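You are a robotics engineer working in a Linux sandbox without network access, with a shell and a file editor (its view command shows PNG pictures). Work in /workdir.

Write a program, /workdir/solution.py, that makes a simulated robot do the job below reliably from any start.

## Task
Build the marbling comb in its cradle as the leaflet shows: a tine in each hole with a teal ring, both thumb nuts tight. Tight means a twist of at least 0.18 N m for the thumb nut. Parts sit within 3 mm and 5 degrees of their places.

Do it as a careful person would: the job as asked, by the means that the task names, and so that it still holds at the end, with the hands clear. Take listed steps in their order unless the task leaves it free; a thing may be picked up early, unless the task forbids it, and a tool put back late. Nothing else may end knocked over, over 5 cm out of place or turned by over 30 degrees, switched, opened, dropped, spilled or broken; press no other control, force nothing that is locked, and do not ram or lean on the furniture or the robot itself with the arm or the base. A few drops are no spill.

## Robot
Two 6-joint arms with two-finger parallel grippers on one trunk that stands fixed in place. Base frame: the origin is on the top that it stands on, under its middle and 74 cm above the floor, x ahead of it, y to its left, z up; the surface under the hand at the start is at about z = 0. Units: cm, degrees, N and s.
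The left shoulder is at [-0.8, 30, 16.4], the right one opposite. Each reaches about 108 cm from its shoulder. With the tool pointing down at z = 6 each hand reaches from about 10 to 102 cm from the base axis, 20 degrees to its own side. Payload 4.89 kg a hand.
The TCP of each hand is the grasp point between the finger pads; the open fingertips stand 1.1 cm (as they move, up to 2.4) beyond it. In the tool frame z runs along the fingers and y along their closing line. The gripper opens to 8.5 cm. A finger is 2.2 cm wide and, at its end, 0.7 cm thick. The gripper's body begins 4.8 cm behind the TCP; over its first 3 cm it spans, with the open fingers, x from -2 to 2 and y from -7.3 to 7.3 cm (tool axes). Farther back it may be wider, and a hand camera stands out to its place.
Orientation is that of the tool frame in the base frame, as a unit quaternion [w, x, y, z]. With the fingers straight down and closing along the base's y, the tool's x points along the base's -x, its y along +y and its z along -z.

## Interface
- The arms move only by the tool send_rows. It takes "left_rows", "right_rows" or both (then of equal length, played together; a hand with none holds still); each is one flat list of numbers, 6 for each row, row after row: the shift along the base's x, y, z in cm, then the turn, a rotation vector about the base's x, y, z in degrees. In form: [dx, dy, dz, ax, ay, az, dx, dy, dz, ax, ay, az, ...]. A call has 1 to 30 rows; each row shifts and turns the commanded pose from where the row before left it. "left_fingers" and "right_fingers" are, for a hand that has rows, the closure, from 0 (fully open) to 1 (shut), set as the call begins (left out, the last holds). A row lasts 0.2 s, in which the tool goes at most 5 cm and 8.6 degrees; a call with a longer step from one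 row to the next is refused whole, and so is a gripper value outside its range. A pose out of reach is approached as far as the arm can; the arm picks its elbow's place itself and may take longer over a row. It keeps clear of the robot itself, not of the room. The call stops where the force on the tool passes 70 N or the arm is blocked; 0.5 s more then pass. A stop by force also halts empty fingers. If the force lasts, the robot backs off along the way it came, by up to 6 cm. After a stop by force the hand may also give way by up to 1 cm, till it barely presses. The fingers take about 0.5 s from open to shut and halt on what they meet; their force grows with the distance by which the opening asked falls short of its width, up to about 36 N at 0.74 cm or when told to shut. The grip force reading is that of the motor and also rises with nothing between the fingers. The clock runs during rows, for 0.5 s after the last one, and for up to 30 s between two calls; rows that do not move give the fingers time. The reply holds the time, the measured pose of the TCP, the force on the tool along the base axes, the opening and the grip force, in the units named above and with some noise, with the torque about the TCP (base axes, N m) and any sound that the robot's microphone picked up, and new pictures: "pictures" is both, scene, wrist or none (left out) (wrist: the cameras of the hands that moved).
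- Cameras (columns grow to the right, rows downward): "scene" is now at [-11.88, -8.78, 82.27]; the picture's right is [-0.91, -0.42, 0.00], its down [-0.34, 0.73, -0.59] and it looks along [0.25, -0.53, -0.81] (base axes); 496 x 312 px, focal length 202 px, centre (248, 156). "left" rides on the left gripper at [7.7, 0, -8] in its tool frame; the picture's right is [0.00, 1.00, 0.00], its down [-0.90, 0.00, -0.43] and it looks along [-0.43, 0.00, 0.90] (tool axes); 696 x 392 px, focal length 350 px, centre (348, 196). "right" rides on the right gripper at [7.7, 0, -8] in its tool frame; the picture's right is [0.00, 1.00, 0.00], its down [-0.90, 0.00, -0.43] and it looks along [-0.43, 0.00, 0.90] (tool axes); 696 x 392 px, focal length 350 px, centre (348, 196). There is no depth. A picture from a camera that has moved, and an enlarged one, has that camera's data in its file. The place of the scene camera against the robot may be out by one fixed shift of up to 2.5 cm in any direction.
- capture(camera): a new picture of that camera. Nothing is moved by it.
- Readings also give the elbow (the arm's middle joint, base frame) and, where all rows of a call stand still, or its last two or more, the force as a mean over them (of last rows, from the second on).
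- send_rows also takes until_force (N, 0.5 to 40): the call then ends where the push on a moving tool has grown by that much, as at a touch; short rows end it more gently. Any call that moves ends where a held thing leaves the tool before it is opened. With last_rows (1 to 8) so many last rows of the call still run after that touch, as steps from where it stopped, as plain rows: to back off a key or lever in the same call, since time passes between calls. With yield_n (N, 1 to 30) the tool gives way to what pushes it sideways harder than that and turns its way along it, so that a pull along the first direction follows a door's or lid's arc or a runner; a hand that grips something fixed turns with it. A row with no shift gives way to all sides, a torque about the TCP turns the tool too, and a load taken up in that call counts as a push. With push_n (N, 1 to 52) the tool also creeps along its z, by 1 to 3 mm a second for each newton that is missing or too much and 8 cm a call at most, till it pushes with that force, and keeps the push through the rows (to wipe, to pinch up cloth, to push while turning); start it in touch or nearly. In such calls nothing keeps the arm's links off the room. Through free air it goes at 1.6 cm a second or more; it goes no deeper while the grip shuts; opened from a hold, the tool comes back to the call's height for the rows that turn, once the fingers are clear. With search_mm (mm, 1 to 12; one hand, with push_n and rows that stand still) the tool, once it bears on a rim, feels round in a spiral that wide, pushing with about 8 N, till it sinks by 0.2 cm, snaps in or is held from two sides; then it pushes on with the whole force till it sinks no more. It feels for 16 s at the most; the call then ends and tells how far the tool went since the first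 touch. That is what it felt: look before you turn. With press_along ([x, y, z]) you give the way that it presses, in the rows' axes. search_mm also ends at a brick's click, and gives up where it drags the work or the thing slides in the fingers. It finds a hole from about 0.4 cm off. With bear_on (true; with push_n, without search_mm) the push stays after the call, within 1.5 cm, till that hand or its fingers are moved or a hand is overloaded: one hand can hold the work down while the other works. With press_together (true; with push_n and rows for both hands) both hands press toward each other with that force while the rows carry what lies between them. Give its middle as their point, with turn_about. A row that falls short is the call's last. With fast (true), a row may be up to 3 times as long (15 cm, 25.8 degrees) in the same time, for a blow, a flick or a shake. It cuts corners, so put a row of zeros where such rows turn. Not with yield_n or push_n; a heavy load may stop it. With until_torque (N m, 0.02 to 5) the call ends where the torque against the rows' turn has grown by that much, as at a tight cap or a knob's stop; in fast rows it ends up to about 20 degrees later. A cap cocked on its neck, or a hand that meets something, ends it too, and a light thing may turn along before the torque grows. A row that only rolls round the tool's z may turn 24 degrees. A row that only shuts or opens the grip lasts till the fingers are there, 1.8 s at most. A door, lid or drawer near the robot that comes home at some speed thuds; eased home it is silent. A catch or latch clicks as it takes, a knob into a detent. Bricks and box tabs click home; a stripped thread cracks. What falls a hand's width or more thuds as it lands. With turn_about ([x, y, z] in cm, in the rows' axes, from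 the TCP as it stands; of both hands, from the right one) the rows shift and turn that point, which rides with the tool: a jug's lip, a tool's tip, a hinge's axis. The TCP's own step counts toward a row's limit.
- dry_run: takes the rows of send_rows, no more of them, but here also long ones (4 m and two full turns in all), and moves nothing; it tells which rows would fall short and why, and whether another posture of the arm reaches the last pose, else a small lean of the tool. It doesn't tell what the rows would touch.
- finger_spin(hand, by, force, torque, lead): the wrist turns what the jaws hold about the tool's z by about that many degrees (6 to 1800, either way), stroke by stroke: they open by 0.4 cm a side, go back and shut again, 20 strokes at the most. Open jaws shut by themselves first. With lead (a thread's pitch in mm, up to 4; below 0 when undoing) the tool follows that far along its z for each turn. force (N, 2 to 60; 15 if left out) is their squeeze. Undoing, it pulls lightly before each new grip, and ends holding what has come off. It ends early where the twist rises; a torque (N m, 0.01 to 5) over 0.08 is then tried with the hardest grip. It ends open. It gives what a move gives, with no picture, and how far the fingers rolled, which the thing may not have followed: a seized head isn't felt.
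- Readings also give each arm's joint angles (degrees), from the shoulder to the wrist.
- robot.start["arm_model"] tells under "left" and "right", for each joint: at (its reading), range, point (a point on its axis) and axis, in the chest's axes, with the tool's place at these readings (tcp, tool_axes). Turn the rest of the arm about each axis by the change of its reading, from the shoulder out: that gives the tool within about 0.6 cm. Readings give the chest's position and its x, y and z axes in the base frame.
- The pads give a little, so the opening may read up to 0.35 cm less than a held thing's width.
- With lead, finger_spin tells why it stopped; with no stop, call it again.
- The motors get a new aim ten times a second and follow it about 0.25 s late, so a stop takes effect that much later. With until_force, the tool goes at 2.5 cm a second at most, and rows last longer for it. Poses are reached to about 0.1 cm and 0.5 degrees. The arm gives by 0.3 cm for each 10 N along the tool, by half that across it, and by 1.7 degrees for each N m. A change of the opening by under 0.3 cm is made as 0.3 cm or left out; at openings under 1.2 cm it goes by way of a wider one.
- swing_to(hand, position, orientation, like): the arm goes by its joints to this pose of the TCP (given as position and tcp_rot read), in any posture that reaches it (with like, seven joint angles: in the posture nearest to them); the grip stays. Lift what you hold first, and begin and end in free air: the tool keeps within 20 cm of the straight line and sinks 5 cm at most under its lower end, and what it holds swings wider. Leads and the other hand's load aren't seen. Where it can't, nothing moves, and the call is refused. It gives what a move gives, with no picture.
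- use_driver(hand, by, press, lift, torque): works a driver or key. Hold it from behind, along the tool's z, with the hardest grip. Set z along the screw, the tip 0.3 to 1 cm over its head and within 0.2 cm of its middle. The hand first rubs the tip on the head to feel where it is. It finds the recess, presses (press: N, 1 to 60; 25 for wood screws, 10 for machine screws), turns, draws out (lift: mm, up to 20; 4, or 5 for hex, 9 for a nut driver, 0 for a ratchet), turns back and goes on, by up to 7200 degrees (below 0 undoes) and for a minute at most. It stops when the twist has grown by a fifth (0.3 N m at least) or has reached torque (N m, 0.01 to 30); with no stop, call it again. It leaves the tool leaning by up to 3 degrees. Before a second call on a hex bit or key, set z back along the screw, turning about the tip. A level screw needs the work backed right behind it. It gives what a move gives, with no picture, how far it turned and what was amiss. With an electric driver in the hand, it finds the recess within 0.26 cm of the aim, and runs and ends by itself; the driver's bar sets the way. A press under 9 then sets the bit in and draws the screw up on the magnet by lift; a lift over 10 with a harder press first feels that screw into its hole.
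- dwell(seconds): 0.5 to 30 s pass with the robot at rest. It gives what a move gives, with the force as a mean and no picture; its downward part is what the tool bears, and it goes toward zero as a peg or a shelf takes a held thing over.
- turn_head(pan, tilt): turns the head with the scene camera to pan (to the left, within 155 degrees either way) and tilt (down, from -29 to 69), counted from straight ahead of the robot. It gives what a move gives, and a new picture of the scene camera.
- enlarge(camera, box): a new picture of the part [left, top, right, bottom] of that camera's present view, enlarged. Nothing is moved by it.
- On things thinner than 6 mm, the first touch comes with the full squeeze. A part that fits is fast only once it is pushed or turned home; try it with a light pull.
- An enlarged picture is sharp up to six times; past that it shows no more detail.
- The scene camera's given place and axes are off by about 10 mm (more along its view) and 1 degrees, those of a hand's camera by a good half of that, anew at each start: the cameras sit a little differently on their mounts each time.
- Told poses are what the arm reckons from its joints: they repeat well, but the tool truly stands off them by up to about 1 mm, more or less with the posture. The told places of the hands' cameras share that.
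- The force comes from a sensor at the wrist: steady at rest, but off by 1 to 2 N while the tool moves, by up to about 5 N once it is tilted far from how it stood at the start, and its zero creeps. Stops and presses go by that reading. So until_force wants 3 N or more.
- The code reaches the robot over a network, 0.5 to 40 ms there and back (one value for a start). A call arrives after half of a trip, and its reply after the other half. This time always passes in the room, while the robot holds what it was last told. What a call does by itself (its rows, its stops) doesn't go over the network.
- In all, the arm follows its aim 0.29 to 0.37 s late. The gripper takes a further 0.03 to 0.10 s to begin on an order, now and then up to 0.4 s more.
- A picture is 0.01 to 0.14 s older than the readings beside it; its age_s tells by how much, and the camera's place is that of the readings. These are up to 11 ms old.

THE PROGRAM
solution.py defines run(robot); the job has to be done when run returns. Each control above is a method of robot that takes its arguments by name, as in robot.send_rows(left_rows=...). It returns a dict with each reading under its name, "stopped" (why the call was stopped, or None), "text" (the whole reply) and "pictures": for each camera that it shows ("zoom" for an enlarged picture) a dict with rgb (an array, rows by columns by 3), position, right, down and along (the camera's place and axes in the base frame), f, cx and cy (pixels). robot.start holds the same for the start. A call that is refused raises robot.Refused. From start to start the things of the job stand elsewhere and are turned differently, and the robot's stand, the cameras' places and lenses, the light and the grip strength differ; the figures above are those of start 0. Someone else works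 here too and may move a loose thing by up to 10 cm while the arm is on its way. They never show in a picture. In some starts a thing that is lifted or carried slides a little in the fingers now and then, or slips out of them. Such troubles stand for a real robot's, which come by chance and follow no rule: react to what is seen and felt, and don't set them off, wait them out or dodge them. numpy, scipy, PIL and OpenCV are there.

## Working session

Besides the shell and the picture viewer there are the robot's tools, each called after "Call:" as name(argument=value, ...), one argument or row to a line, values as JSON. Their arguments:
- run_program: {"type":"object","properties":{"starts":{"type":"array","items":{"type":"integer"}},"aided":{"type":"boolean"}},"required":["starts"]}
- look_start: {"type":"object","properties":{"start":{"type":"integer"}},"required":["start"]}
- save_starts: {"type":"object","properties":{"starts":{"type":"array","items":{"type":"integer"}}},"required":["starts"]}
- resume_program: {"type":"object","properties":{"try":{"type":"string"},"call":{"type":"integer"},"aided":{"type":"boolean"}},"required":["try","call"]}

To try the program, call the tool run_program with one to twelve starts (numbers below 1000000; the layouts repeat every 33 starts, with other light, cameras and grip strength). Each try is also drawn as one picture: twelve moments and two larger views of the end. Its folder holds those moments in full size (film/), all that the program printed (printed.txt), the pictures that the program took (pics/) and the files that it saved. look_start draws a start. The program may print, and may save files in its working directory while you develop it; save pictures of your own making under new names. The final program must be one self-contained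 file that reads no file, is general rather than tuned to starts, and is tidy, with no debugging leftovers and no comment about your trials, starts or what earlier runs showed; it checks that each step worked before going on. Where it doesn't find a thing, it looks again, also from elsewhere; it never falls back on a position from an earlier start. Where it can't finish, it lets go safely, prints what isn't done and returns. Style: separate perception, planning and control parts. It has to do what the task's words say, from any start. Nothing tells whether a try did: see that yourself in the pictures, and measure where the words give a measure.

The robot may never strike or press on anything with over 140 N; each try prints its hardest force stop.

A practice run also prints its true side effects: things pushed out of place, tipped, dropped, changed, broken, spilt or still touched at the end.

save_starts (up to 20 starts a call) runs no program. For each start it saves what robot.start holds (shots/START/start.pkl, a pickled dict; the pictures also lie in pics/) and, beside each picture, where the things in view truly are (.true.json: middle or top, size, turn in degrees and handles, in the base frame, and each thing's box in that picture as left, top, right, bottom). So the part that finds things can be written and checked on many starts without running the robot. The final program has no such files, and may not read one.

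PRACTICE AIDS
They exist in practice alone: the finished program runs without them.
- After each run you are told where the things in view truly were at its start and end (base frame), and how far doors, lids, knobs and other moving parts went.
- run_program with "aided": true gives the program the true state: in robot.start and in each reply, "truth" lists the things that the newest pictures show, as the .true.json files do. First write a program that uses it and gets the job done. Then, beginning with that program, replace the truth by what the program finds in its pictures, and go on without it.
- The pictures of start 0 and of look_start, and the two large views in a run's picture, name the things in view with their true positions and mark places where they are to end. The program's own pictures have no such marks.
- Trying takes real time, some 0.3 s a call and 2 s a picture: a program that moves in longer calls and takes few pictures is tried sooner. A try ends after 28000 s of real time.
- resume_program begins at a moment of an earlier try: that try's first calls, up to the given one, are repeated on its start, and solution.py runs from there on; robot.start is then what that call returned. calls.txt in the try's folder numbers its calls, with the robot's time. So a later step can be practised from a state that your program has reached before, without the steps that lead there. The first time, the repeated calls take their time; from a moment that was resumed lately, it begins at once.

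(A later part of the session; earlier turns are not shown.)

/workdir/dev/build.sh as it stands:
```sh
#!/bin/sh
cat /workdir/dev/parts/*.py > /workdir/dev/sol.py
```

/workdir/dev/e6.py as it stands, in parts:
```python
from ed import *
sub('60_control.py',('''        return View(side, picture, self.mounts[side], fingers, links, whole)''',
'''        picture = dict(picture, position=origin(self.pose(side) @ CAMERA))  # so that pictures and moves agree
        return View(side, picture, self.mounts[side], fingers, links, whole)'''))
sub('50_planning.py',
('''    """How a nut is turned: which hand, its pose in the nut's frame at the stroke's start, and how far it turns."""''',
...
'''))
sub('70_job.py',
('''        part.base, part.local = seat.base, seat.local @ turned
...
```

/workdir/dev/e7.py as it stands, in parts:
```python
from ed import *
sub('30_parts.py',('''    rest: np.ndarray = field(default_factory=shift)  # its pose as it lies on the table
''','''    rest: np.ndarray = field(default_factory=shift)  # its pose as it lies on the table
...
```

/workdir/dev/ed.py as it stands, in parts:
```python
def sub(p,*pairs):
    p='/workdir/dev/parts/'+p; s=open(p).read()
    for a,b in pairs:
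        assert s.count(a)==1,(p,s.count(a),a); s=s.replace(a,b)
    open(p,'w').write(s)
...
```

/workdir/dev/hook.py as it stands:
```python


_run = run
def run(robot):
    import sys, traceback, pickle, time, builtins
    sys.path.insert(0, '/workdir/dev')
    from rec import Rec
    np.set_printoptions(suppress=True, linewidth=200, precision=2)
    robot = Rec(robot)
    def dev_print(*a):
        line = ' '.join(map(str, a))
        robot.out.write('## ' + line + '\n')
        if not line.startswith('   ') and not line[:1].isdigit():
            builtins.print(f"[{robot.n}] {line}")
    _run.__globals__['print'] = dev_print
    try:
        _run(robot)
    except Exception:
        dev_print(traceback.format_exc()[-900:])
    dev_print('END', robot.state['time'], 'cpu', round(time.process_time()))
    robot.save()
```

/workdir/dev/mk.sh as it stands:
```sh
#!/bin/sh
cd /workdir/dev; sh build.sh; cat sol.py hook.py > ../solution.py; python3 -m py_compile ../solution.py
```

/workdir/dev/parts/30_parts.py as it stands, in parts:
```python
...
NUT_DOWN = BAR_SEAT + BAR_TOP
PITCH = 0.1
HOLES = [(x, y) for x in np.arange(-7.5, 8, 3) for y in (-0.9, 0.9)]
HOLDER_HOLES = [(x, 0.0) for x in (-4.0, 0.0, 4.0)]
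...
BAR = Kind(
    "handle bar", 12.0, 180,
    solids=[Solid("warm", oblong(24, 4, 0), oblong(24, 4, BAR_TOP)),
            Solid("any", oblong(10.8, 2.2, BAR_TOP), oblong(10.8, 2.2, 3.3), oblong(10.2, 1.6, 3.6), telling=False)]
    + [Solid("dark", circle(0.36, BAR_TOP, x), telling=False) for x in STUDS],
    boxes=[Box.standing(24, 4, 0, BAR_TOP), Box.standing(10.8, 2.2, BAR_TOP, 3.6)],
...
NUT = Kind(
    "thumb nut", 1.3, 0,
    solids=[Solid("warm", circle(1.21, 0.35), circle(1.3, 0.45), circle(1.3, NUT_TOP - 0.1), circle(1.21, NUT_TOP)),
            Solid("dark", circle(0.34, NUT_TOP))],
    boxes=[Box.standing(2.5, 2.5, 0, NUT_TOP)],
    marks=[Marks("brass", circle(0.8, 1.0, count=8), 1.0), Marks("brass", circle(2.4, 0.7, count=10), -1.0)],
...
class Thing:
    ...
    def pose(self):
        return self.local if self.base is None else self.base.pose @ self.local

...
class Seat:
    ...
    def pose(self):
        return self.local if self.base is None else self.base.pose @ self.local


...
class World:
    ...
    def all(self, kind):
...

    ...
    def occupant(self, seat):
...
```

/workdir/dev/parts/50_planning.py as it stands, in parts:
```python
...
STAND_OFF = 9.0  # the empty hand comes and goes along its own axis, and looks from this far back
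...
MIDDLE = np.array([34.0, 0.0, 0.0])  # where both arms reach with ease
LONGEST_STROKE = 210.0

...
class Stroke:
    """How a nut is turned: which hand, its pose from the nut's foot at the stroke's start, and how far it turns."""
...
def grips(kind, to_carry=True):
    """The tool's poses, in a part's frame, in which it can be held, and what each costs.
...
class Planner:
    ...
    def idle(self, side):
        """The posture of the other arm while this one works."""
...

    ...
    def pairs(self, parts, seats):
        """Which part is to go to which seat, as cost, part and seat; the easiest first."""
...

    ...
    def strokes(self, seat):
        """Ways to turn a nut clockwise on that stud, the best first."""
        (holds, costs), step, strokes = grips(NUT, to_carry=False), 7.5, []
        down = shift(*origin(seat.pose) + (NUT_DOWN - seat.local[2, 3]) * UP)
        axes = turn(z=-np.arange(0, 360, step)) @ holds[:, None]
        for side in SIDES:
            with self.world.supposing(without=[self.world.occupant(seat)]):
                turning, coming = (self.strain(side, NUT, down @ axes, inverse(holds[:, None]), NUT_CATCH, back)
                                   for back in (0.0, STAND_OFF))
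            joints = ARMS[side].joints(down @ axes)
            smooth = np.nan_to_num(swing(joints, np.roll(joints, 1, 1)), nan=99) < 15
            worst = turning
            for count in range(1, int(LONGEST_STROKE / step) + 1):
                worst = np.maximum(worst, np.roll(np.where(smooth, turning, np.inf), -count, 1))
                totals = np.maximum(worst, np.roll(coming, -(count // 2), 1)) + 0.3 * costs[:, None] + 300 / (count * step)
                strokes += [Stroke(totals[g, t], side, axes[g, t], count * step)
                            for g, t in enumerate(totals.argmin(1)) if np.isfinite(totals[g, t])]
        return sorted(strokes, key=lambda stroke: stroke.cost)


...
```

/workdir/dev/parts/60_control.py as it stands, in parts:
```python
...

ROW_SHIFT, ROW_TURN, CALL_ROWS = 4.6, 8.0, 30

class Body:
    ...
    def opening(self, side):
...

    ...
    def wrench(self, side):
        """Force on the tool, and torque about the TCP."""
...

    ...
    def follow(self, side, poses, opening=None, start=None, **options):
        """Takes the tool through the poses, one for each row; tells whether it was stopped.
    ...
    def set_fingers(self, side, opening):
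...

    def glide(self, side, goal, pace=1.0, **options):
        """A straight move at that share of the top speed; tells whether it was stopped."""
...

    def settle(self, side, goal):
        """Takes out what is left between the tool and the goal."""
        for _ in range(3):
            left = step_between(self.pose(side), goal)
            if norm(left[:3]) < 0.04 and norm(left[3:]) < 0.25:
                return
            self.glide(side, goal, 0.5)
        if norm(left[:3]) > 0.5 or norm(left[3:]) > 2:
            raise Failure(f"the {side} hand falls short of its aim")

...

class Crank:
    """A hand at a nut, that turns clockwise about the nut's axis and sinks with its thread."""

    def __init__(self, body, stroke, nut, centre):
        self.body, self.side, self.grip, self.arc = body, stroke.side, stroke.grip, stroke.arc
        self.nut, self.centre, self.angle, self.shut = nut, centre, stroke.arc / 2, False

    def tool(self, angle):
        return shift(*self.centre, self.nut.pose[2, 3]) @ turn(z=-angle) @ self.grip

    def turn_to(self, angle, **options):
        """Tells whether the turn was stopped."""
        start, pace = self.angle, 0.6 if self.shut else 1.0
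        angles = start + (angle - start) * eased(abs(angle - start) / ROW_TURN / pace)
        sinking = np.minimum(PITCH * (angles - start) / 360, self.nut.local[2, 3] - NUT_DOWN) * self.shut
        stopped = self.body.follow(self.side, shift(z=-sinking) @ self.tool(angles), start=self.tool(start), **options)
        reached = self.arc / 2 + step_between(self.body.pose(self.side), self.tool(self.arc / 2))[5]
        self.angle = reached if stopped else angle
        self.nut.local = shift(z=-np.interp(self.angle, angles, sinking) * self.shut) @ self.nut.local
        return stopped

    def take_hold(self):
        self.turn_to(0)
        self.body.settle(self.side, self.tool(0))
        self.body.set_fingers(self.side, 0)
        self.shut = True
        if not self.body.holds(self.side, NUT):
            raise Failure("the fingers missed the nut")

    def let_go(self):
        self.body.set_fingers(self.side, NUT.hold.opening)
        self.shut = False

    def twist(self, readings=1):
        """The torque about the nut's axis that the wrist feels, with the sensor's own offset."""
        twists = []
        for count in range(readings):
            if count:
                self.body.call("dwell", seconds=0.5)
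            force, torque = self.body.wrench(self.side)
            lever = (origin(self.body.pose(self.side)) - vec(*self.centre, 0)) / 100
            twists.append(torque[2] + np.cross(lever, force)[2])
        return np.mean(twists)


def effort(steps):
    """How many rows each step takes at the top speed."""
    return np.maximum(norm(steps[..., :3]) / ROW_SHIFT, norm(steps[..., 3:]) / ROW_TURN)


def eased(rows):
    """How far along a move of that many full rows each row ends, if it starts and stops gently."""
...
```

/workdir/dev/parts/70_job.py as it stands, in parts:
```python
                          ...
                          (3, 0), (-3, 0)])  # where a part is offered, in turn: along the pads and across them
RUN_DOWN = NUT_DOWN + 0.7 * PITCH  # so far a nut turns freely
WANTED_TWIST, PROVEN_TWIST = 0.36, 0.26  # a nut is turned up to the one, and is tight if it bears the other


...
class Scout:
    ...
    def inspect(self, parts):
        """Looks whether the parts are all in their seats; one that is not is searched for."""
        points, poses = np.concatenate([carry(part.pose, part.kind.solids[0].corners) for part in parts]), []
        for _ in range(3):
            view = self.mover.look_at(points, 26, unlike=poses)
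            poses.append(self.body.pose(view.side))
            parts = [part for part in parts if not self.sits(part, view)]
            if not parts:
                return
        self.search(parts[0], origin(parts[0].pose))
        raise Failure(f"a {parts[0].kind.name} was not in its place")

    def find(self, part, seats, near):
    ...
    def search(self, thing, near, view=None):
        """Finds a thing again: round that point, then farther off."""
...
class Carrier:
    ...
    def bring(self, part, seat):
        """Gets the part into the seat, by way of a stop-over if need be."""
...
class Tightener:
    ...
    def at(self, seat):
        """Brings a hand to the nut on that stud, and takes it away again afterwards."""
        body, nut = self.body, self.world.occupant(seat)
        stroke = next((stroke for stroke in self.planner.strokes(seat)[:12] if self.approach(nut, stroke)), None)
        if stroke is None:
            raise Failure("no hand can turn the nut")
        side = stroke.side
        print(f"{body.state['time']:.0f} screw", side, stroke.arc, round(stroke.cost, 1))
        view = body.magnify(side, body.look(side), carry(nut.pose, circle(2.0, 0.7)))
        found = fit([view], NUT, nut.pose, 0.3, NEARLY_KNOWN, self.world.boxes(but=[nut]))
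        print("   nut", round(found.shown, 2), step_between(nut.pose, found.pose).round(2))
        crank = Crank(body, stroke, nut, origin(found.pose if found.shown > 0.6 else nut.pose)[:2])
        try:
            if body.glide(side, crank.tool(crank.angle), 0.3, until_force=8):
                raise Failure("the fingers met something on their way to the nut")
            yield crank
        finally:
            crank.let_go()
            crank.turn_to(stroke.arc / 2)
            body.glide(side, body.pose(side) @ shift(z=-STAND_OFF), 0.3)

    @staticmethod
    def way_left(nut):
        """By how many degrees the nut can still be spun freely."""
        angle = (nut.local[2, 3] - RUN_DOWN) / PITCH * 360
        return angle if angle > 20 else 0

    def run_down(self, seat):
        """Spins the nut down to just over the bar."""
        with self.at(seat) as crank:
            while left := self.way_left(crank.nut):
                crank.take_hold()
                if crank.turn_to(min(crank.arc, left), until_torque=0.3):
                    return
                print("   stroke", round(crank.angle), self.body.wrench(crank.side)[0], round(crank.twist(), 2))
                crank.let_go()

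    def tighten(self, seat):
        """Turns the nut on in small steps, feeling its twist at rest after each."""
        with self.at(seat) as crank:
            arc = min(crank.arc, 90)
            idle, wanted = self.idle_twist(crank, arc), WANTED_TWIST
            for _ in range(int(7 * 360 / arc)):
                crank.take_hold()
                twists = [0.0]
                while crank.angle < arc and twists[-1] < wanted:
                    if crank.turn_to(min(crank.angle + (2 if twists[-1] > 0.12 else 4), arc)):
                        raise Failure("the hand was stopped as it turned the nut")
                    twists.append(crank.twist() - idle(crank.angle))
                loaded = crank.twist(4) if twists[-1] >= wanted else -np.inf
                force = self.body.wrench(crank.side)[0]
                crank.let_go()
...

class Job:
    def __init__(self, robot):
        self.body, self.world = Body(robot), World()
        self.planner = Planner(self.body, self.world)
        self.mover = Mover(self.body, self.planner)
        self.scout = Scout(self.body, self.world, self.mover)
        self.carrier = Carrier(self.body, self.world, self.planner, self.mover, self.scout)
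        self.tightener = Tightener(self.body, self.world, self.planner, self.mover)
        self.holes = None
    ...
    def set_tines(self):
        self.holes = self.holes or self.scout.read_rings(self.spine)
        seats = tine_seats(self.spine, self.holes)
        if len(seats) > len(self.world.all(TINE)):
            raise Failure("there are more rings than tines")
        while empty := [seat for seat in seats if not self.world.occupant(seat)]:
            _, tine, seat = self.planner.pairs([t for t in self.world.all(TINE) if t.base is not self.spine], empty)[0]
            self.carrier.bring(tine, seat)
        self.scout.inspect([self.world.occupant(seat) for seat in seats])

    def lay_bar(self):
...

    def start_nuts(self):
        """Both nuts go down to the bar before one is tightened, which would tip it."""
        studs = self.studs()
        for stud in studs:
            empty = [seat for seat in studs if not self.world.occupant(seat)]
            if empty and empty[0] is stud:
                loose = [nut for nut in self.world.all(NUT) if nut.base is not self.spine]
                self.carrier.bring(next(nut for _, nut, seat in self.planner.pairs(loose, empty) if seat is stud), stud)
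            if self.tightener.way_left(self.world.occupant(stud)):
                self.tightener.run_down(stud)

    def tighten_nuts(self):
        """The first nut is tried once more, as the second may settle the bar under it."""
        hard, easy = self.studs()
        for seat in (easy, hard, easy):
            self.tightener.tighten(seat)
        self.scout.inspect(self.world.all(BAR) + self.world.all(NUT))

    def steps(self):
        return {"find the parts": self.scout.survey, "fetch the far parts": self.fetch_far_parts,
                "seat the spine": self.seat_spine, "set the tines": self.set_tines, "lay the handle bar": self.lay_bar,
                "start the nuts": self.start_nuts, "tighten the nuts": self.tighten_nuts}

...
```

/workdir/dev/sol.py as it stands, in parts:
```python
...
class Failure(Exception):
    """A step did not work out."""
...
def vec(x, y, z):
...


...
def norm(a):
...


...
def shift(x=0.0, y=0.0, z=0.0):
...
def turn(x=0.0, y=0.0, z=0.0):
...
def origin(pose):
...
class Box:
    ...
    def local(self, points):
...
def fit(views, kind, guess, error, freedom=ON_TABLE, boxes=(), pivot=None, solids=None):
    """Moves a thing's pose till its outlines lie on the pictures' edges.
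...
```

```bash
cd /workdir/runs && cut -c1-260 034_start23/printed.txt | head -40; cd ../dev; sh mk.sh
```

```text
nut 0 left 210.0 [ 6.43 12.85] bar[13.9,20.1,9.0]y45t0 nut[21.2,27.5,9.1]y14t0 nut[6.5,12.8,9.2]y-127t0
idle -0.05
to 180.0 -2 -1 -1 -3 -2 -2 1 -3 2 -1 2 -0 3 2 3 3 3 3 4 3 3 -0 4 3 | o 2.55 2.55 bar[13.8,20.1,9.0]y45t0 nut[21.1,27.4,9.1]y14t0 nut[6.4,12.8,9.1]y54t0
idle -0.06
to 90 -4 -3 -1 -1 -2 -2 -2 -1 -2 -2 -0 -1 -1 -2 -2 0 -1 1 | o 2.55 2.55 bar[13.8,20.1,9.0]y45t0 nut[21.2,27.5,9.1]y13t0 nut[6.4,12.8,9.1]y-35t0
nut 1 right 210.0 [21.13 27.55] bar[13.8,20.1,9.0]y45t0 nut[21.2,27.5,9.1]y13t0 nut[6.4,12.8,9.1]y-35t0
idle -0.06
to 135.0 -4 -3 -3 -1 0 2 2 2 1 1 2 3 3 3 3 4 5 2 | o 2.55 2.55 bar[13.8,20.1,9.0]y45t0 nut[21.2,27.5,9.1]y-121t0 nut[6.4,12.9,9.1]y-35t0
idle -0.06
to 80 -4 -3 -3 -2 -0 -0 -1 2 5 7 11 7 1 -13 12 14 22 20 29 23 | o 2.4 2.55 bar[13.8,20.1,9.0]y45t0 nut[21.2,27.5,9.1]y176t0 nut[6.4,12.8,9.1]y-41t0
to 112 22 23 27 27 35 35 37 42 | o 2.4 2.43 bar[13.8,20.1,9.0]y45t0 nut[21.2,27.5,9.1]y146t0 nut[6.4,12.8,9.1]y-41t0
to 88 -9 -28 -27 -30 -23 -23 -24 -21 | o 2.4 2.4 bar[13.8,20.0,9.0]y45t0 nut[21.1,27.4,9.1]y165t0 nut[6.4,12.7,9.1]y-40t0
to 121 24 26 27 28 36 31 37 36 33 39 44 | o 2.4 2.43 bar[13.8,20.1,9.0]y45t0 nut[21.1,27.5,9.1]y139t0 nut[6.4,12.8,9.1]y-41t0
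nut 0 left 210.0 [ 6.43 12.85] bar[13.8,20.1,9.0]y45t0 nut[21.1,27.5,9.1]y139t0 nut[6.4,12.8,9.1]y-41t0
idle -0.03
to 60 9 4 -0 -7 -16 4 7 9 12 13 11 13 14 12 17 11 13 16 10 15 | o 2.4 2.55 bar[13.7,20.2,9.0]y45t1 nut[21.1,27.5,9.1]y139t1 nut[6.3,12.9,9.1]y-81t1
to 120 18 18 24 18 24 23 18 18 20 20 22 20 22 25 21 25 23 28 26 30 | o 2.4 2.43 bar[13.8,20.2,9.0]y45t0 nut[21.2,27.5,9.1]y139t0 nut[6.5,12.8,9.1]y-140t0
to 96 -19 -23 -25 -28 -24 -25 -23 -18 | o 2.4 2.4 bar[13.8,20.2,9.0]y45t0 nut[21.1,27.6,9.1]y139t0 nut[6.5,12.8,9.1]y-120t0
to 132 19 24 18 21 26 26 30 24 27 26 28 30 | o 2.4 2.43 bar[13.8,20.2,9.0]y45t0 nut[21.2,27.5,9.1]y139t0 nut[6.4,12.9,9.1]y-152t0
nut 1 right 210.0 [21.13 27.55] bar[13.8,20.2,9.0]y45t0 nut[21.2,27.5,9.1]y139t0 nut[6.4,12.9,9.1]y-152t0
idle -0.06
to 33 25 21 14 7 3 -6 -15 -1 27 43 51 | o 2.4 2.61 bar[13.7,20.2,9.0]y45t1 nut[21.1,27.5,9.1]y137t1 nut[6.4,12.9,9.1]y-152t1
to -12 -4 -28 -42 -46 -49 -47 -47 -54 -47 -41 -39 -35 -33 -31 -27 | o 2.4 2.61 bar[13.8,20.2,9.0]y45t1 nut[21.1,27.6,9.1]y152t1 nut[6.5,12.8,9.1]y-151t1
```

```bash
cd /workdir/dev && cat ed.py && cat > e1.py <<'EOF'
from ed import sub, cut
import re
def replace_between(name, a, b, new):
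    p = '/workdir/dev/parts/' + name
    s = open(p).read()
    i = s.index(a); j = s.index(b, i)
    open(p, 'w').write(s[:i] + new + s[j:])

replace_between('60_control.py', 'class Crank:', 'def effort(steps):', '''class Crank:
    """A hand at a nut, that turns about the nut's axis and follows its thread; angles grow clockwise."""

    def __init__(self, body, stroke, nut, centre):
        self.body, self.side, self.grip, self.arc = body, stroke.side, stroke.grip, stroke.arc
        self.nut, self.centre, self.angle, self.shut = nut, centre, stroke.arc / 2, False
        self.idle = np.polynomial.Polynomial([0.0])

    def tool(self, angle):
        return shift(*self.centre, self.nut.pose[2, 3]) @ turn(z=-angle) @ self.grip

    def turn_to(self, angle):
        start, pace = self.angle, 0.6 if self.shut else 1.0
        angles = start + (angle - start) * eased(abs(angle - start) / ROW_TURN / pace)
        sinking = np.minimum(PITCH * (angles - start) / 360, self.nut.local[2, 3] - NUT_DOWN) * self.shut
        if self.body.follow(self.side, shift(z=-sinking) @ self.tool(angles), start=self.tool(start)):
            raise Failure("the hand was stopped as it turned about the nut")
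        self.angle, self.nut.local = angle, shift(z=-sinking[-1]) @ self.nut.local

    def take_hold(self, angle=0.0):
        self.let_go()
        self.turn_to(angle)
        self.body.settle(self.side, self.tool(angle), 0.12)
        self.body.set_fingers(self.side, 0)
        self.shut = True
        if not self.body.holds(self.side, NUT):
            raise Failure("the fingers missed the nut")

    def let_go(self):
        if self.shut:
            self.body.set_fingers(self.side, NUT.hold.opening)
            self.shut = False

    def twist(self):
        """The torque about the nut's axis that the wrist feels."""
        force, torque = self.body.wrench(self.side)
        lever = (origin(self.body.pose(self.side)) - vec(*self.centre, 0)) / 100
        return torque[2] + np.cross(lever, force)[2] - self.idle(self.angle)

    def steps(self, angle, size):
        """Turns to the angle in steps, and yields the twist at rest after each."""
        for angle in np.linspace(self.angle, angle, round(abs(angle - self.angle) / size) + 1)[1:]:
            self.turn_to(angle)
            yield self.twist()

    def tare(self, arc):
        """Learns what the wrist's sensor reads along that arc with the fingers open."""
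        self.let_go()
        self.turn_to(0)
        readings = [(self.angle, twist) for end in (arc, 0) for twist in self.steps(end, STEP)]
        self.idle = np.polynomial.Polynomial.fit(*np.transpose(readings), 2)
        print("   idle", np.round(readings, 2)[:, 1])


''')
sub('60_control.py',
 ('ROW_SHIFT, ROW_TURN, CALL_ROWS = 4.6, 8.0, 30', 'ROW_SHIFT, ROW_TURN, CALL_ROWS = 4.6, 8.0, 30'),
 ('''    def settle(self, side, goal):
        """Takes out what is left between the tool and the goal."""''', '''    def settle(self, side, goal, within=0.04):
        """Takes out what is left between the tool and the goal."""'''),
 ('if norm(left[:3]) < 0.04 and norm(left[3:]) < 0.25:', 'if norm(left[:3]) < within and norm(left[3:]) < 6 * within:'))

replace_between('70_job.py', '''        crank = Crank(body, stroke, nut''', 'class Job:', '''        crank = Crank(body, stroke, nut, origin(found.pose if found.shown > 0.6 else nut.pose)[:2])
        try:
            if body.glide(side, crank.tool(crank.angle), 0.3, until_force=8):
                raise Failure("the fingers met something on their way to the nut")
            yield crank
        finally:
            crank.let_go()
            middle = shift(z=max(body.pose(side)[2, 3] - crank.tool(0)[2, 3], 0)) @ crank.tool(stroke.arc / 2)
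            body.glide(side, middle)
            body.glide(side, middle @ shift(z=-STAND_OFF), 0.3)

    @staticmethod
    def spin(crank):
        """Spins the nut down to just over the bar, in whole strokes."""
        while (left := FACE * np.round((crank.nut.local[2, 3] - RUN_DOWN) / PITCH * 360 / FACE)) > 0:
            crank.take_hold()
            crank.turn_to(min(crank.arc, left))

    @staticmethod
    def wind(crank, arc):
        """Turns the nut on till it takes the wanted twist, or till the pads ride over its corners twice running."""
        twists, slips = [0.0, 0.0], 0
        for _ in range(int(6 * 360 / arc)):
            crank.take_hold()
            first, openings = len(twists), [crank.body.opening(crank.side)]
            for twist in crank.steps(arc, STEP):
                twists.append(twist)
                openings.append(crank.body.opening(crank.side))
                if np.mean(twists[-3:]) >= WANTED_TWIST:
                    print("   wound", np.round(twists[first:], 2), openings)
                    return
            print("   steps", np.round(twists[first:], 2), openings)
            slips = slips + 1 if np.ptp(openings) > 0.09 and max(twists[first:]) >= LEAST_TWIST else 0
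            if slips == 2:
                return
        raise Failure("the nut does not get tight")

    @staticmethod
    def holds(crank, arc):
        """Whether the nut resists being undone; one that is only jammed on a tipped bar does not."""
        crank.take_hold(arc)
        twists = [0.0]
        for twist in crank.steps(0, 0.6 * STEP):
            twists.append(twist)
            if -np.mean(twists[-2:]) >= HOLDING_TWIST:
                print("   holds", np.round(twists, 2))
                return True
        print("   holds not", np.round(twists, 2))
        return False

    def run_down(self, seat):
        with self.at(seat) as crank:
            self.spin(crank)

    def tighten(self, seat):
        """Tells whether the nut, turned as far as it goes, also holds."""
        with self.at(seat) as crank:
            self.spin(crank)
            arc = min(crank.arc, FACE)
            crank.tare(arc)
            self.wind(crank, arc)
            holds = self.holds(crank, arc)
            self.wind(crank, arc)
            crank.nut.local = shift(z=NUT_DOWN - crank.nut.local[2, 3]) @ crank.nut.local
            return holds

    def slacken(self, seat):
        with self.at(seat) as crank:
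            for _ in range(2):
                crank.take_hold(min(crank.arc, FACE))
                crank.turn_to(0)


''')
replace_between('70_job.py', '''    def start_nuts(self):''', '    def steps(self):', '''    def start_nuts(self):
        """The easy nut goes down to just over the bar, so that the other one cannot tip it."""
        studs = self.studs()
        while empty := [seat for seat in studs if not self.world.occupant(seat)]:
            _, nut, seat = self.planner.pairs([nut for nut in self.world.all(NUT) if nut.base is not self.spine], empty)[0]
            self.carrier.bring(nut, seat)
        self.tightener.run_down(studs[1])

    def tighten_nuts(self):
        """A nut that does not hold is jammed by the other one, through the bar; that one is eased for a while."""
        studs = self.studs()
        loose, easings = list(studs), 0
        while loose:
            if self.tightener.tighten(loose[0]) or easings == 2:
                del loose[0]
            else:
                loose[1:], easings = [seat for seat in studs if seat is not loose[0]], easings + 1
                self.tightener.slacken(loose[1])
        if astray := self.scout.inspect(self.world.all(BAR) + self.world.all(NUT)):
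            raise Failure(f"a {astray[0].kind.name} does not show in its place")

''')
sub('70_job.py',
 ('''RUN_DOWN = NUT_DOWN + 0.7 * PITCH  # so far a nut turns freely
WANTED_TWIST, PROVEN_TWIST = 0.36, 0.26  # a nut is turned up to the one, and is tight if it bears the other
''', '''RUN_DOWN = NUT_DOWN + 0.4 * PITCH  # so far a nut turns freely
WANTED_TWIST, LEAST_TWIST = 0.35, 0.22  # a nut is turned up to the one; the other has to do if the fingers slip
HOLDING_TWIST = 0.15  # so much a tight nut bears when it is tried the other way
'''),
 ('''        """Looks whether the parts are all in their seats; one that is not is searched for."""''', '''        """Those of the parts that do not show in their seats, from any of three sides."""'''),
 ('''            if not parts:
                return
        self.search(parts[0], origin(parts[0].pose))
        raise Failure(f"a {parts[0].kind.name} was not in its place")
''', '''            if not parts:
                break
        return parts
'''),
 ('''        self.scout.inspect([self.world.occupant(seat) for seat in seats])
''', '''        if astray := self.scout.inspect([self.world.occupant(seat) for seat in seats]):
            self.scout.search(astray[0], origin(astray[0].pose))
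            raise Failure("a tine was not in its hole")
'''))
sub('30_parts.py', ('PITCH = 0.1\n', 'PITCH, FACE = 0.1, 45.0  # of the thread; from one face of the nut to the next\n'))
sub('50_planning.py',
 ('LONGEST_STROKE = 210.0', 'STEP = 7.5  # a nut is turned by whole numbers of this angle\nSTROKES = (30, 37.5, FACE, 2 * FACE, 3 * FACE, 4 * FACE)  # whole faces keep the pads flat on the nut'),
 ('(holds, costs), step, strokes = grips(NUT, to_carry=False), 7.5, []', '(holds, costs), strokes = grips(NUT, to_carry=False), []'),
 ('np.arange(0, 360, step)) @ holds', 'np.arange(0, 360, STEP)) @ holds'),
 ('''            for count in range(1, int(LONGEST_STROKE / step) + 1):
                worst = np.maximum(worst, np.roll(np.where(smooth, turning, np.inf), -count, 1))
                totals = np.maximum(worst, np.roll(coming, -(count // 2), 1)) + 0.3 * costs[:, None] + 300 / (count * step)
                strokes += [Stroke(totals[g, t], side, axes[g, t], count * step)
                            for g, t in enumerate(totals.argmin(1)) if np.isfinite(totals[g, t])]
''', '''            for count, arc in enumerate(np.arange(STEP, STROKES[-1] + 1, STEP), 1):
                worst = np.maximum(worst, np.roll(np.where(smooth, turning, np.inf), -count, 1))
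                totals = (np.maximum(worst, np.roll(coming, -(count // 2), 1)) + 0.3 * costs[:, None]
                          + 300 / arc + 2 * (arc < FACE))
                strokes += [Stroke(totals[g, t], side, axes[g, t], arc) for g, t in enumerate(totals.argmin(1))
                            if arc in STROKES and np.isfinite(totals[g, t])]
'''))
EOF
python3 e1.py && sh mk.sh && cd ../runs && grep "##" 030_start5/trace.txt | sed -n 1,75p | cut -c1-130 | grep -v -E "held|base|mount"
```

```text
def sub(p,*pairs):
    p='/workdir/dev/parts/'+p; s=open(p).read()
    for a,b in pairs:
        assert s.count(a)==1,(p,s.count(a),a); s=s.replace(a,b)
    open(p,'w').write(s)
def cut(p,a,b):
    s=open('/workdir/dev/parts/'+p).read(); i=s.index(a); return s[i:s.index(b,i)]
## 72 carry tine right 6.6 [ 32.2 -76.9   0.4] [ 27.4 -38.6   0.1]
##    confirm tine holder 1.0 0.94 [ 0.02  0.01 -0.   -0.    0.    0.13]
##    tine? 0.87 0.99 0.17
##    confirm tine holder 1.0 0.96 [ 0.03 -0.02 -0.   -0.   -0.   -0.  ]
##    tine? 0.94 0.99 0.11
##    lowered 0.0 0.0 0.72 [-1.2  0.   0. ]
##    lowered 0.16 0.0 0.63 [-2.3  0.2  3.1]
##    lowered -0.16 0.0 0.33 [-1.5 -0.1 -0.1]
##    lowered 0.0 0.16 0.29 [-1.2 -0.1  0. ]
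##    lies 0.47 0.93 [ 0.16  0.02  0.   -0.    0.   -0.66]
##    lies 0.6 1.0 [ 0.08 -0.13  0.   -0.    0.    0.74]
## Trying again, as the tine was not found again.
## 161 carry spine left 3.1 [ 26.3 -23.3   0. ] [ 20.5 -41.    4.8]
##    confirm spine 1.0 0.83 [ 0.28  0.14 -0.    0.    0.    1.1 ]
##    confirm spine 1.0 0.81 [-0.01  0.04  0.    0.    0.   -0.02]
##    lowered 0.0 0.0 0.01 [-0.9 -0.6  3.4]
##    seated 1.0 0.84 [-0.03  0.04  0.02 -0.18 -0.19 -0.09] [-0.01  0.04 -0.01 -0.04  0.04  0.05]
## 198 carry tine left 0.6 [ 23.2 -13.7   0.4] [ 19.6 -33.5   1.4]
##    confirm tine holder 1.0 0.74 [ 0.03  0.02 -0.    0.    0.    0.02]
##    tine? 0.93 1.0 0.35
##    confirm tine holder 1.0 0.72 [-0.03  0.01 -0.    0.    0.   -0.  ]
##    tine? 1.0 0.99 0.28
##    lowered 0.0 0.0 0.04 [-0.4  0.4  0.7]
##    tine? 0.86 0.99 0.35
## 236 carry tine left 0.7 [24.7 -5.8  0.4] [ 21.4 -36.5   1.4]
##    confirm tine holder 0.84 0.84 [ 0.04 -0.05 -0.   -0.    0.   -0.09]
##    tine? 1.0 1.0 0.44
##    confirm tine holder 0.98 0.81 [-0.02  0.   -0.   -0.    0.    0.09]
##    tine? 1.0 1.0 0.32
##    lowered 0.0 0.0 0.05 [-0.5 -0.2  0.8]
##    tine? 0.71 1.0 0.39
## 269 carry tine left 0.8 [23.9 -9.8  0.4] [ 19.6 -39.5   1.4]
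##    confirm tine holder 0.95 1.0 [ 0.01 -0.03 -0.   -0.    0.   -0.03]
##    tine? 1.0 0.99 0.32
##    confirm tine holder 1.0 0.96 [-0.01  0.02 -0.   -0.    0.    0.02]
##    tine? 0.95 0.99 0.16
```

```bash
cd /workdir/dev && grep -c "def wind" parts/70_job.py; python3 -c "import sol" && echo ok; cd ../runs; awk '/## 72 carry/{f=1} f' 030_start5/trace.txt | awk '/161 carry/{exit} {print}' | grep -v dry_run | cut -c1-175 | sed -n 14,75p; grep -n "##" 030_start5/trace.txt | sed -n 76,110p | cut -c1-130 | grep -v -E "base"
```

```text
1
ok
38 79.9 send_rows r n1 d[0.06 0.0 -0.04 0.05 -0.12 -0.33]  p[33.98 -77.09 6.99] F[-1.4 0.6 -0.4] T[-0.06 -0.13 0.07] o2.37 g0.0 
39 81.0 send_rows r n1 d[0.0 0.0 0.0 0.0 0.0 0.0] {'right_fingers': 1.0} p[33.98 -77.09 6.99] F[-1.2 0.9 -0.2] T[-0.11 -0.11 0.12] o1.17 g21.0 
40 83.3 send_rows r n8 d[0.0 0.0 7.1 0.0 0.0 0.0]  p[33.97 -77.05 14.07] F[-0.8 0.8 -0.9] T[-0.08 -0.04 0.1] o1.17 g20.5 
41 83.3 capture
42 83.3 enlarge
##    held 0.97 0.88 [-0.2   0.01  0.09  0.52 -0.89 -0.35]
44 90.5 send_rows r n30 d[-0.12 42.83 -4.1 89.85 59.87 185.6]  p[33.81 -34.22 10.0] F[-1.5 -0.1 0.2] T[0.04 -0.15 0.18] o1.17 g20.9 
45 92.0 send_rows r n4 d[-3.32 1.21 -5.06 3.64 7.59 11.28]  p[30.49 -33.0 4.91] F[-1.0 -0.4 0.0] T[0.05 -0.08 0.13] o1.17 g20.7 
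46 92.0 capture
47 92.0 enlarge
##    held 0.94 0.88 [ 0.06  0.   -0.05 -0.11  0.07  0.07]
48 93.2 send_rows r n2 d[0.03 -0.01 -0.77 -0.15 -0.31 -0.07]  p[30.49 -33.01 4.15] F[-1.8 -0.2 0.1] T[0.03 -0.16 0.23] o1.17 g20.7 
49 94.1 send_rows r n1 d[0.03 0.0 -0.01 0.38 -0.0 -0.1]  p[30.56 -32.94 4.14] F[-1.5 -0.2 0.2] T[0.04 -0.14 0.19] o1.17 g20.5 
50 95.0 send_rows r n1 d[-0.04 -0.07 0.0 -0.37 0.16 0.03]  p[30.55 -33.08 4.14] F[-1.1 0.1 0.3] T[0.04 -0.1 0.18] o1.17 g20.4 
51 95.0 capture
52 95.0 enlarge
##    held 0.96 0.88 [-0.02  0.03 -0.   -0.1  -0.12  0.06]
53 96.1 send_rows r n1 d[-0.02 0.06 0.0 0.22 0.14 -0.01]  p[30.47 -33.01 4.13] F[-1.1 0.1 0.3] T[0.03 -0.11 0.17] o1.17 g21.1 
54 97.0 send_rows r n1 d[0.06 -0.01 0.01 -0.22 -0.23 0.14]  p[30.52 -33.1 4.12] F[-1.5 -0.2 0.4] T[0.08 -0.14 0.21] o1.17 g21.0 
55 97.8 send_rows r n1 d[0.01 0.08 0.02 0.22 0.14 -0.01]  p[30.55 -32.93 4.12] F[-1.5 -0.1 0.0] T[0.03 -0.14 0.21] o1.17 g20.6 
56 99.2 send_rows r n7 d[-0.02 -0.09 -1.28 -0.22 -0.23 0.14] {'until_force': 4.0} p[30.53 -33.05 3.56] F[-1.2 0.0 0.0] T[0.01 -0.11 0.17] o1.17 g20.8 TOUCH
##    lowered 0.0 0.0 0.72 [-1.2  0.   0. ]
57 100.5 send_rows r n3 d[0.0 0.0 1.5 0.0 0.0 0.0]  p[30.52 -33.07 5.07] F[-1.6 0.3 -0.2] T[-0.05 -0.1 0.2] o1.17 g20.9 
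58 101.6 send_rows r n2 d[0.09 0.18 -0.93 0.15 0.15 0.17]  p[30.58 -32.85 4.12] F[-1.4 -0.2 0.4] T[0.06 -0.15 0.2] o1.17 g20.6 
59 102.5 send_rows r n1 d[0.03 -0.04 0.02 0.17 0.11 0.12]  p[30.65 -32.95 4.1] F[-1.5 -0.1 0.0] T[0.01 -0.13 0.21] o1.17 g21.1 
60 103.4 send_rows r n1 d[-0.04 0.06 0.04 -0.17 -0.2 -0.35]  p[30.59 -32.86 4.21] F[-1.3 -0.3 0.2] T[0.04 -0.13 0.17] o1.17 g20.6 
61 103.4 capture
62 103.4 enlarge
##    held 0.97 0.88 [ 0.04 -0.02 -0.03 -0.04  0.19  0.03]
63 104.4 send_rows r n1 d[-0.0 -0.02 -0.09 0.3 -0.02 0.09]  p[30.58 -32.86 4.12] F[-1.6 -0.1 0.0] T[0.01 -0.14 0.21] o1.17 g20.8 
64 105.3 send_rows r n1 d[0.01 -0.02 -0.0 -0.4 0.06 0.24]  p[30.58 -32.85 4.12] F[-1.5 -0.2 0.3] T[0.06 -0.16 0.21] o1.17 g20.6 
65 106.2 send_rows r n1 d[0.01 -0.03 -0.0 0.35 0.02 -0.39]  p[30.64 -32.9 4.08] F[-1.3 0.1 0.0] T[-0.01 -0.08 0.19] o1.17 g20.7 
66 107.7 send_rows r n7 d[-0.05 0.02 -1.26 -0.06 -0.34 0.19] {'until_force': 4.0} p[30.64 -32.84 3.45] F[-2.3 0.2 3.1] T[0.24 -0.33 0.26] o1.17 g21.3 TOUCH
##    lowered 0.16 0.0 0.63 [-2.3  0.2  3.1]
67 108.9 send_rows r n3 d[0.0 0.0 1.5 0.0 0.0 0.0]  p[30.57 -32.9 4.98] F[-1.4 -0.2 -0.3] T[-0.01 -0.1 0.18] o1.17 g21.3 
68 110.0 send_rows r n2 d[-0.15 -0.26 -0.86 -0.05 0.38 0.13]  p[30.44 -33.14 4.11] F[-1.2 0.0 0.1] T[0.0 -0.12 0.18] o1.17 g21.2 
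69 110.0 capture
70 110.0 enlarge
##    held 0.94 0.88 [ 0.01  0.01 -0.01 -0.07  0.07  0.05]
71 111.9 send_rows r n7 d[-0.02 -0.02 -1.3 0.02 -0.19 -0.09] {'until_force': 4.0} p[30.43 -33.14 3.14] F[-1.5 -0.1 -0.1] T[0.0 -0.12 0.18] o1.17 g20.7 TOUCH
##    lowered -0.16 0.0 0.33 [-1.5 -0.1 -0.1]
72 113.2 send_rows r n3 d[0.0 0.0 1.5 0.0 0.0 0.0]  p[30.4 -33.16 4.66] F[-1.6 -0.2 -0.4] T[-0.02 -0.12 0.19] o1.17 g20.6 
73 114.1 send_rows r n1 d[-0.04 0.21 -0.55 0.02 -0.19 -0.09]  p[30.38 -32.97 4.13] F[-1.2 -0.2 -0.1] T[0.01 -0.11 0.15] o1.17 g21.5 
74 115.0 send_rows r n1 d[-0.02 0.02 -0.02 -0.27 0.11 -0.02]  p[30.38 -32.97 4.12] F[-1.7 -0.2 0.3] T[0.04 -0.16 0.19] o1.17 g20.8 
75 115.9 send_rows r n1 d[-0.02 0.02 -0.01 0.47 0.07 -0.08]  p[30.31 -32.88 4.1] F[-1.9 0.1 0.2] T[0.0 -0.17 0.22] o1.17 g20.9 
76 115.9 capture
77 115.9 enlarge
##    held 0.98 0.88 [ 0.11  0.   -0.07 -0.01  0.6   0.01]
78 117.0 send_rows r n1 d[0.05 -0.07 -0.05 0.1 -0.16 0.36]  p[30.39 -32.98 4.11] F[-1.5 -0.1 0.0] T[0.01 -0.14 0.2] o1.17 g20.7 
79 117.9 send_rows r n1 d[-0.03 0.03 -0.06 0.37 -0.29 -0.16]  p[30.37 -32.98 4.02] F[-1.5 0.0 0.1] T[0.0 -0.14 0.19] o1.17 g21.4 
80 118.8 send_rows r n1 d[-0.01 0.03 0.03 0.03 0.1 -0.12]  p[30.33 -32.91 4.01] F[-1.6 0.0 -0.2] T[-0.02 -0.14 0.21] o1.17 g20.5 
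81 120.7 send_rows r n7 d[0.03 -0.04 -1.26 -0.05 0.11 0.07] {'until_force': 4.0} p[30.4 -32.97 3.04] F[-1.2 -0.1 0.0] T[0.01 -0.09 0.16] o1.17 g21.1 TOUCH
##    lowered 0.0 0.16 0.29 [-1.2 -0.1  0. ]
82 121.8 send_rows r n1 d[0.0 0.0 0.0 0.0 0.0 0.0] {'right_fingers': 0.72} p[30.4 -32.97 3.04] F[-1.3 0.2 -0.1] T[-0.03 -0.08 0.17] o2.37 g0.0 
83 124.2 send_rows r n9 d[3.44 5.91 5.85 0.0 0.0 0.0]  p[33.79 -27.05 8.85] F[-1.6 0.1 0.1] T[-0.01 -0.15 0.19] o2.37 g0.0 
84 124.2 capture
##    lies 0.47 0.93 [ 0.16  0.02  0.   -0.    0.   -0.66]
86 126.3 send_rows r n6 d[-1.98 -3.81 5.28 20.74 -12.05 0.18]  p[31.88 -30.85 14.09] F[-1.0 0.1 -0.3] T[-0.05 -0.12 0.09] o2.37 g0.1 
87 126.3 capture
##    lies 0.6 1.0 [ 0.08 -0.13  0.   -0.    0.    0.74]
89 128.9 send_rows r n7 d[4.12 2.33 11.36 0.01 0.05 30.03]  p[35.95 -28.53 25.49] F[-0.7 0.0 0.2] T[0.01 -0.08 0.04] o2.37 g0.1 
90 128.9 capture
307:##    held 0.9 0.83 [ 0.02 -0.03 -0.01  0.05  0.07 -0.01]
313:##    lowered 0.0 0.0 0.05 [-0.5  0.3  0.1]
318:##    tine? 0.94 0.99 0.32
323:## 314 carry tine left 3.6 [ 27.4 -38.6   0.1] [ 21.4 -48.5   1.4]
325:##    confirm tine 0.65 0.93 [-0.08  0.04 -0.   -0.    0.   -5.25]
326:## Trying again, as the tine is not where it was.
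330:## 316 carry tine left 3.4 [ 27.7 -38.8   0.1] [ 21.4 -48.5   1.4]
332:##    confirm tine 0.88 0.95 [-0.   -0.02 -0.    0.   -0.    0.09]
335:##    confirm tine 0.74 0.96 [ 0.02 -0.03 -0.    0.   -0.   -0.04]
344:##    held 0.81 0.88 [ 0.05  0.05 -0.03 -1.45  0.55  0.98]
349:##    held 0.97 0.88 [-0.02  0.05  0.01 -0.21 -0.09  0.15]
354:##    held 0.97 0.87 [ 0.    0.01 -0.   -0.01  0.13  0.  ]
360:##    lowered 0.0 0.0 -0.0 [-1.  -1.2  0.4]
365:##    tine? 0.64 0.98 0.19
372:## 362 carry tine right 3.6 [ 34.9 -69.3   0.4] [ 21.4 -42.5   1.4]
374:##    confirm tine holder 1.0 0.9 [-0.03  0.02 -0.   -0.    0.   -0.  ]
376:##    tine? 0.93 0.99 0.15
379:##    confirm tine holder 0.98 0.89 [-0.04 -0.   -0.   -0.    0.   -0.01]
381:##    tine? 1.0 0.99 0.15
390:##    held 0.97 0.9 [-0.04  0.07 -0.   -0.43 -1.03  0.41]
395:##    held 0.97 0.9 [-0.    0.   -0.02  0.01 -0.26 -0.01]
402:##    held 0.98 0.89 [ 0.04 -0.04 -0.04  0.1   0.06 -0.1 ]
408:##    lowered 0.0 0.0 0.02 [-1.8  0.8  0.3]
413:##    tine? 0.53 0.98 0.34
417:## 396 carry tine right 6.6 [ 33.5 -73.1   0.4] [ 19.6 -45.5   1.4]
```

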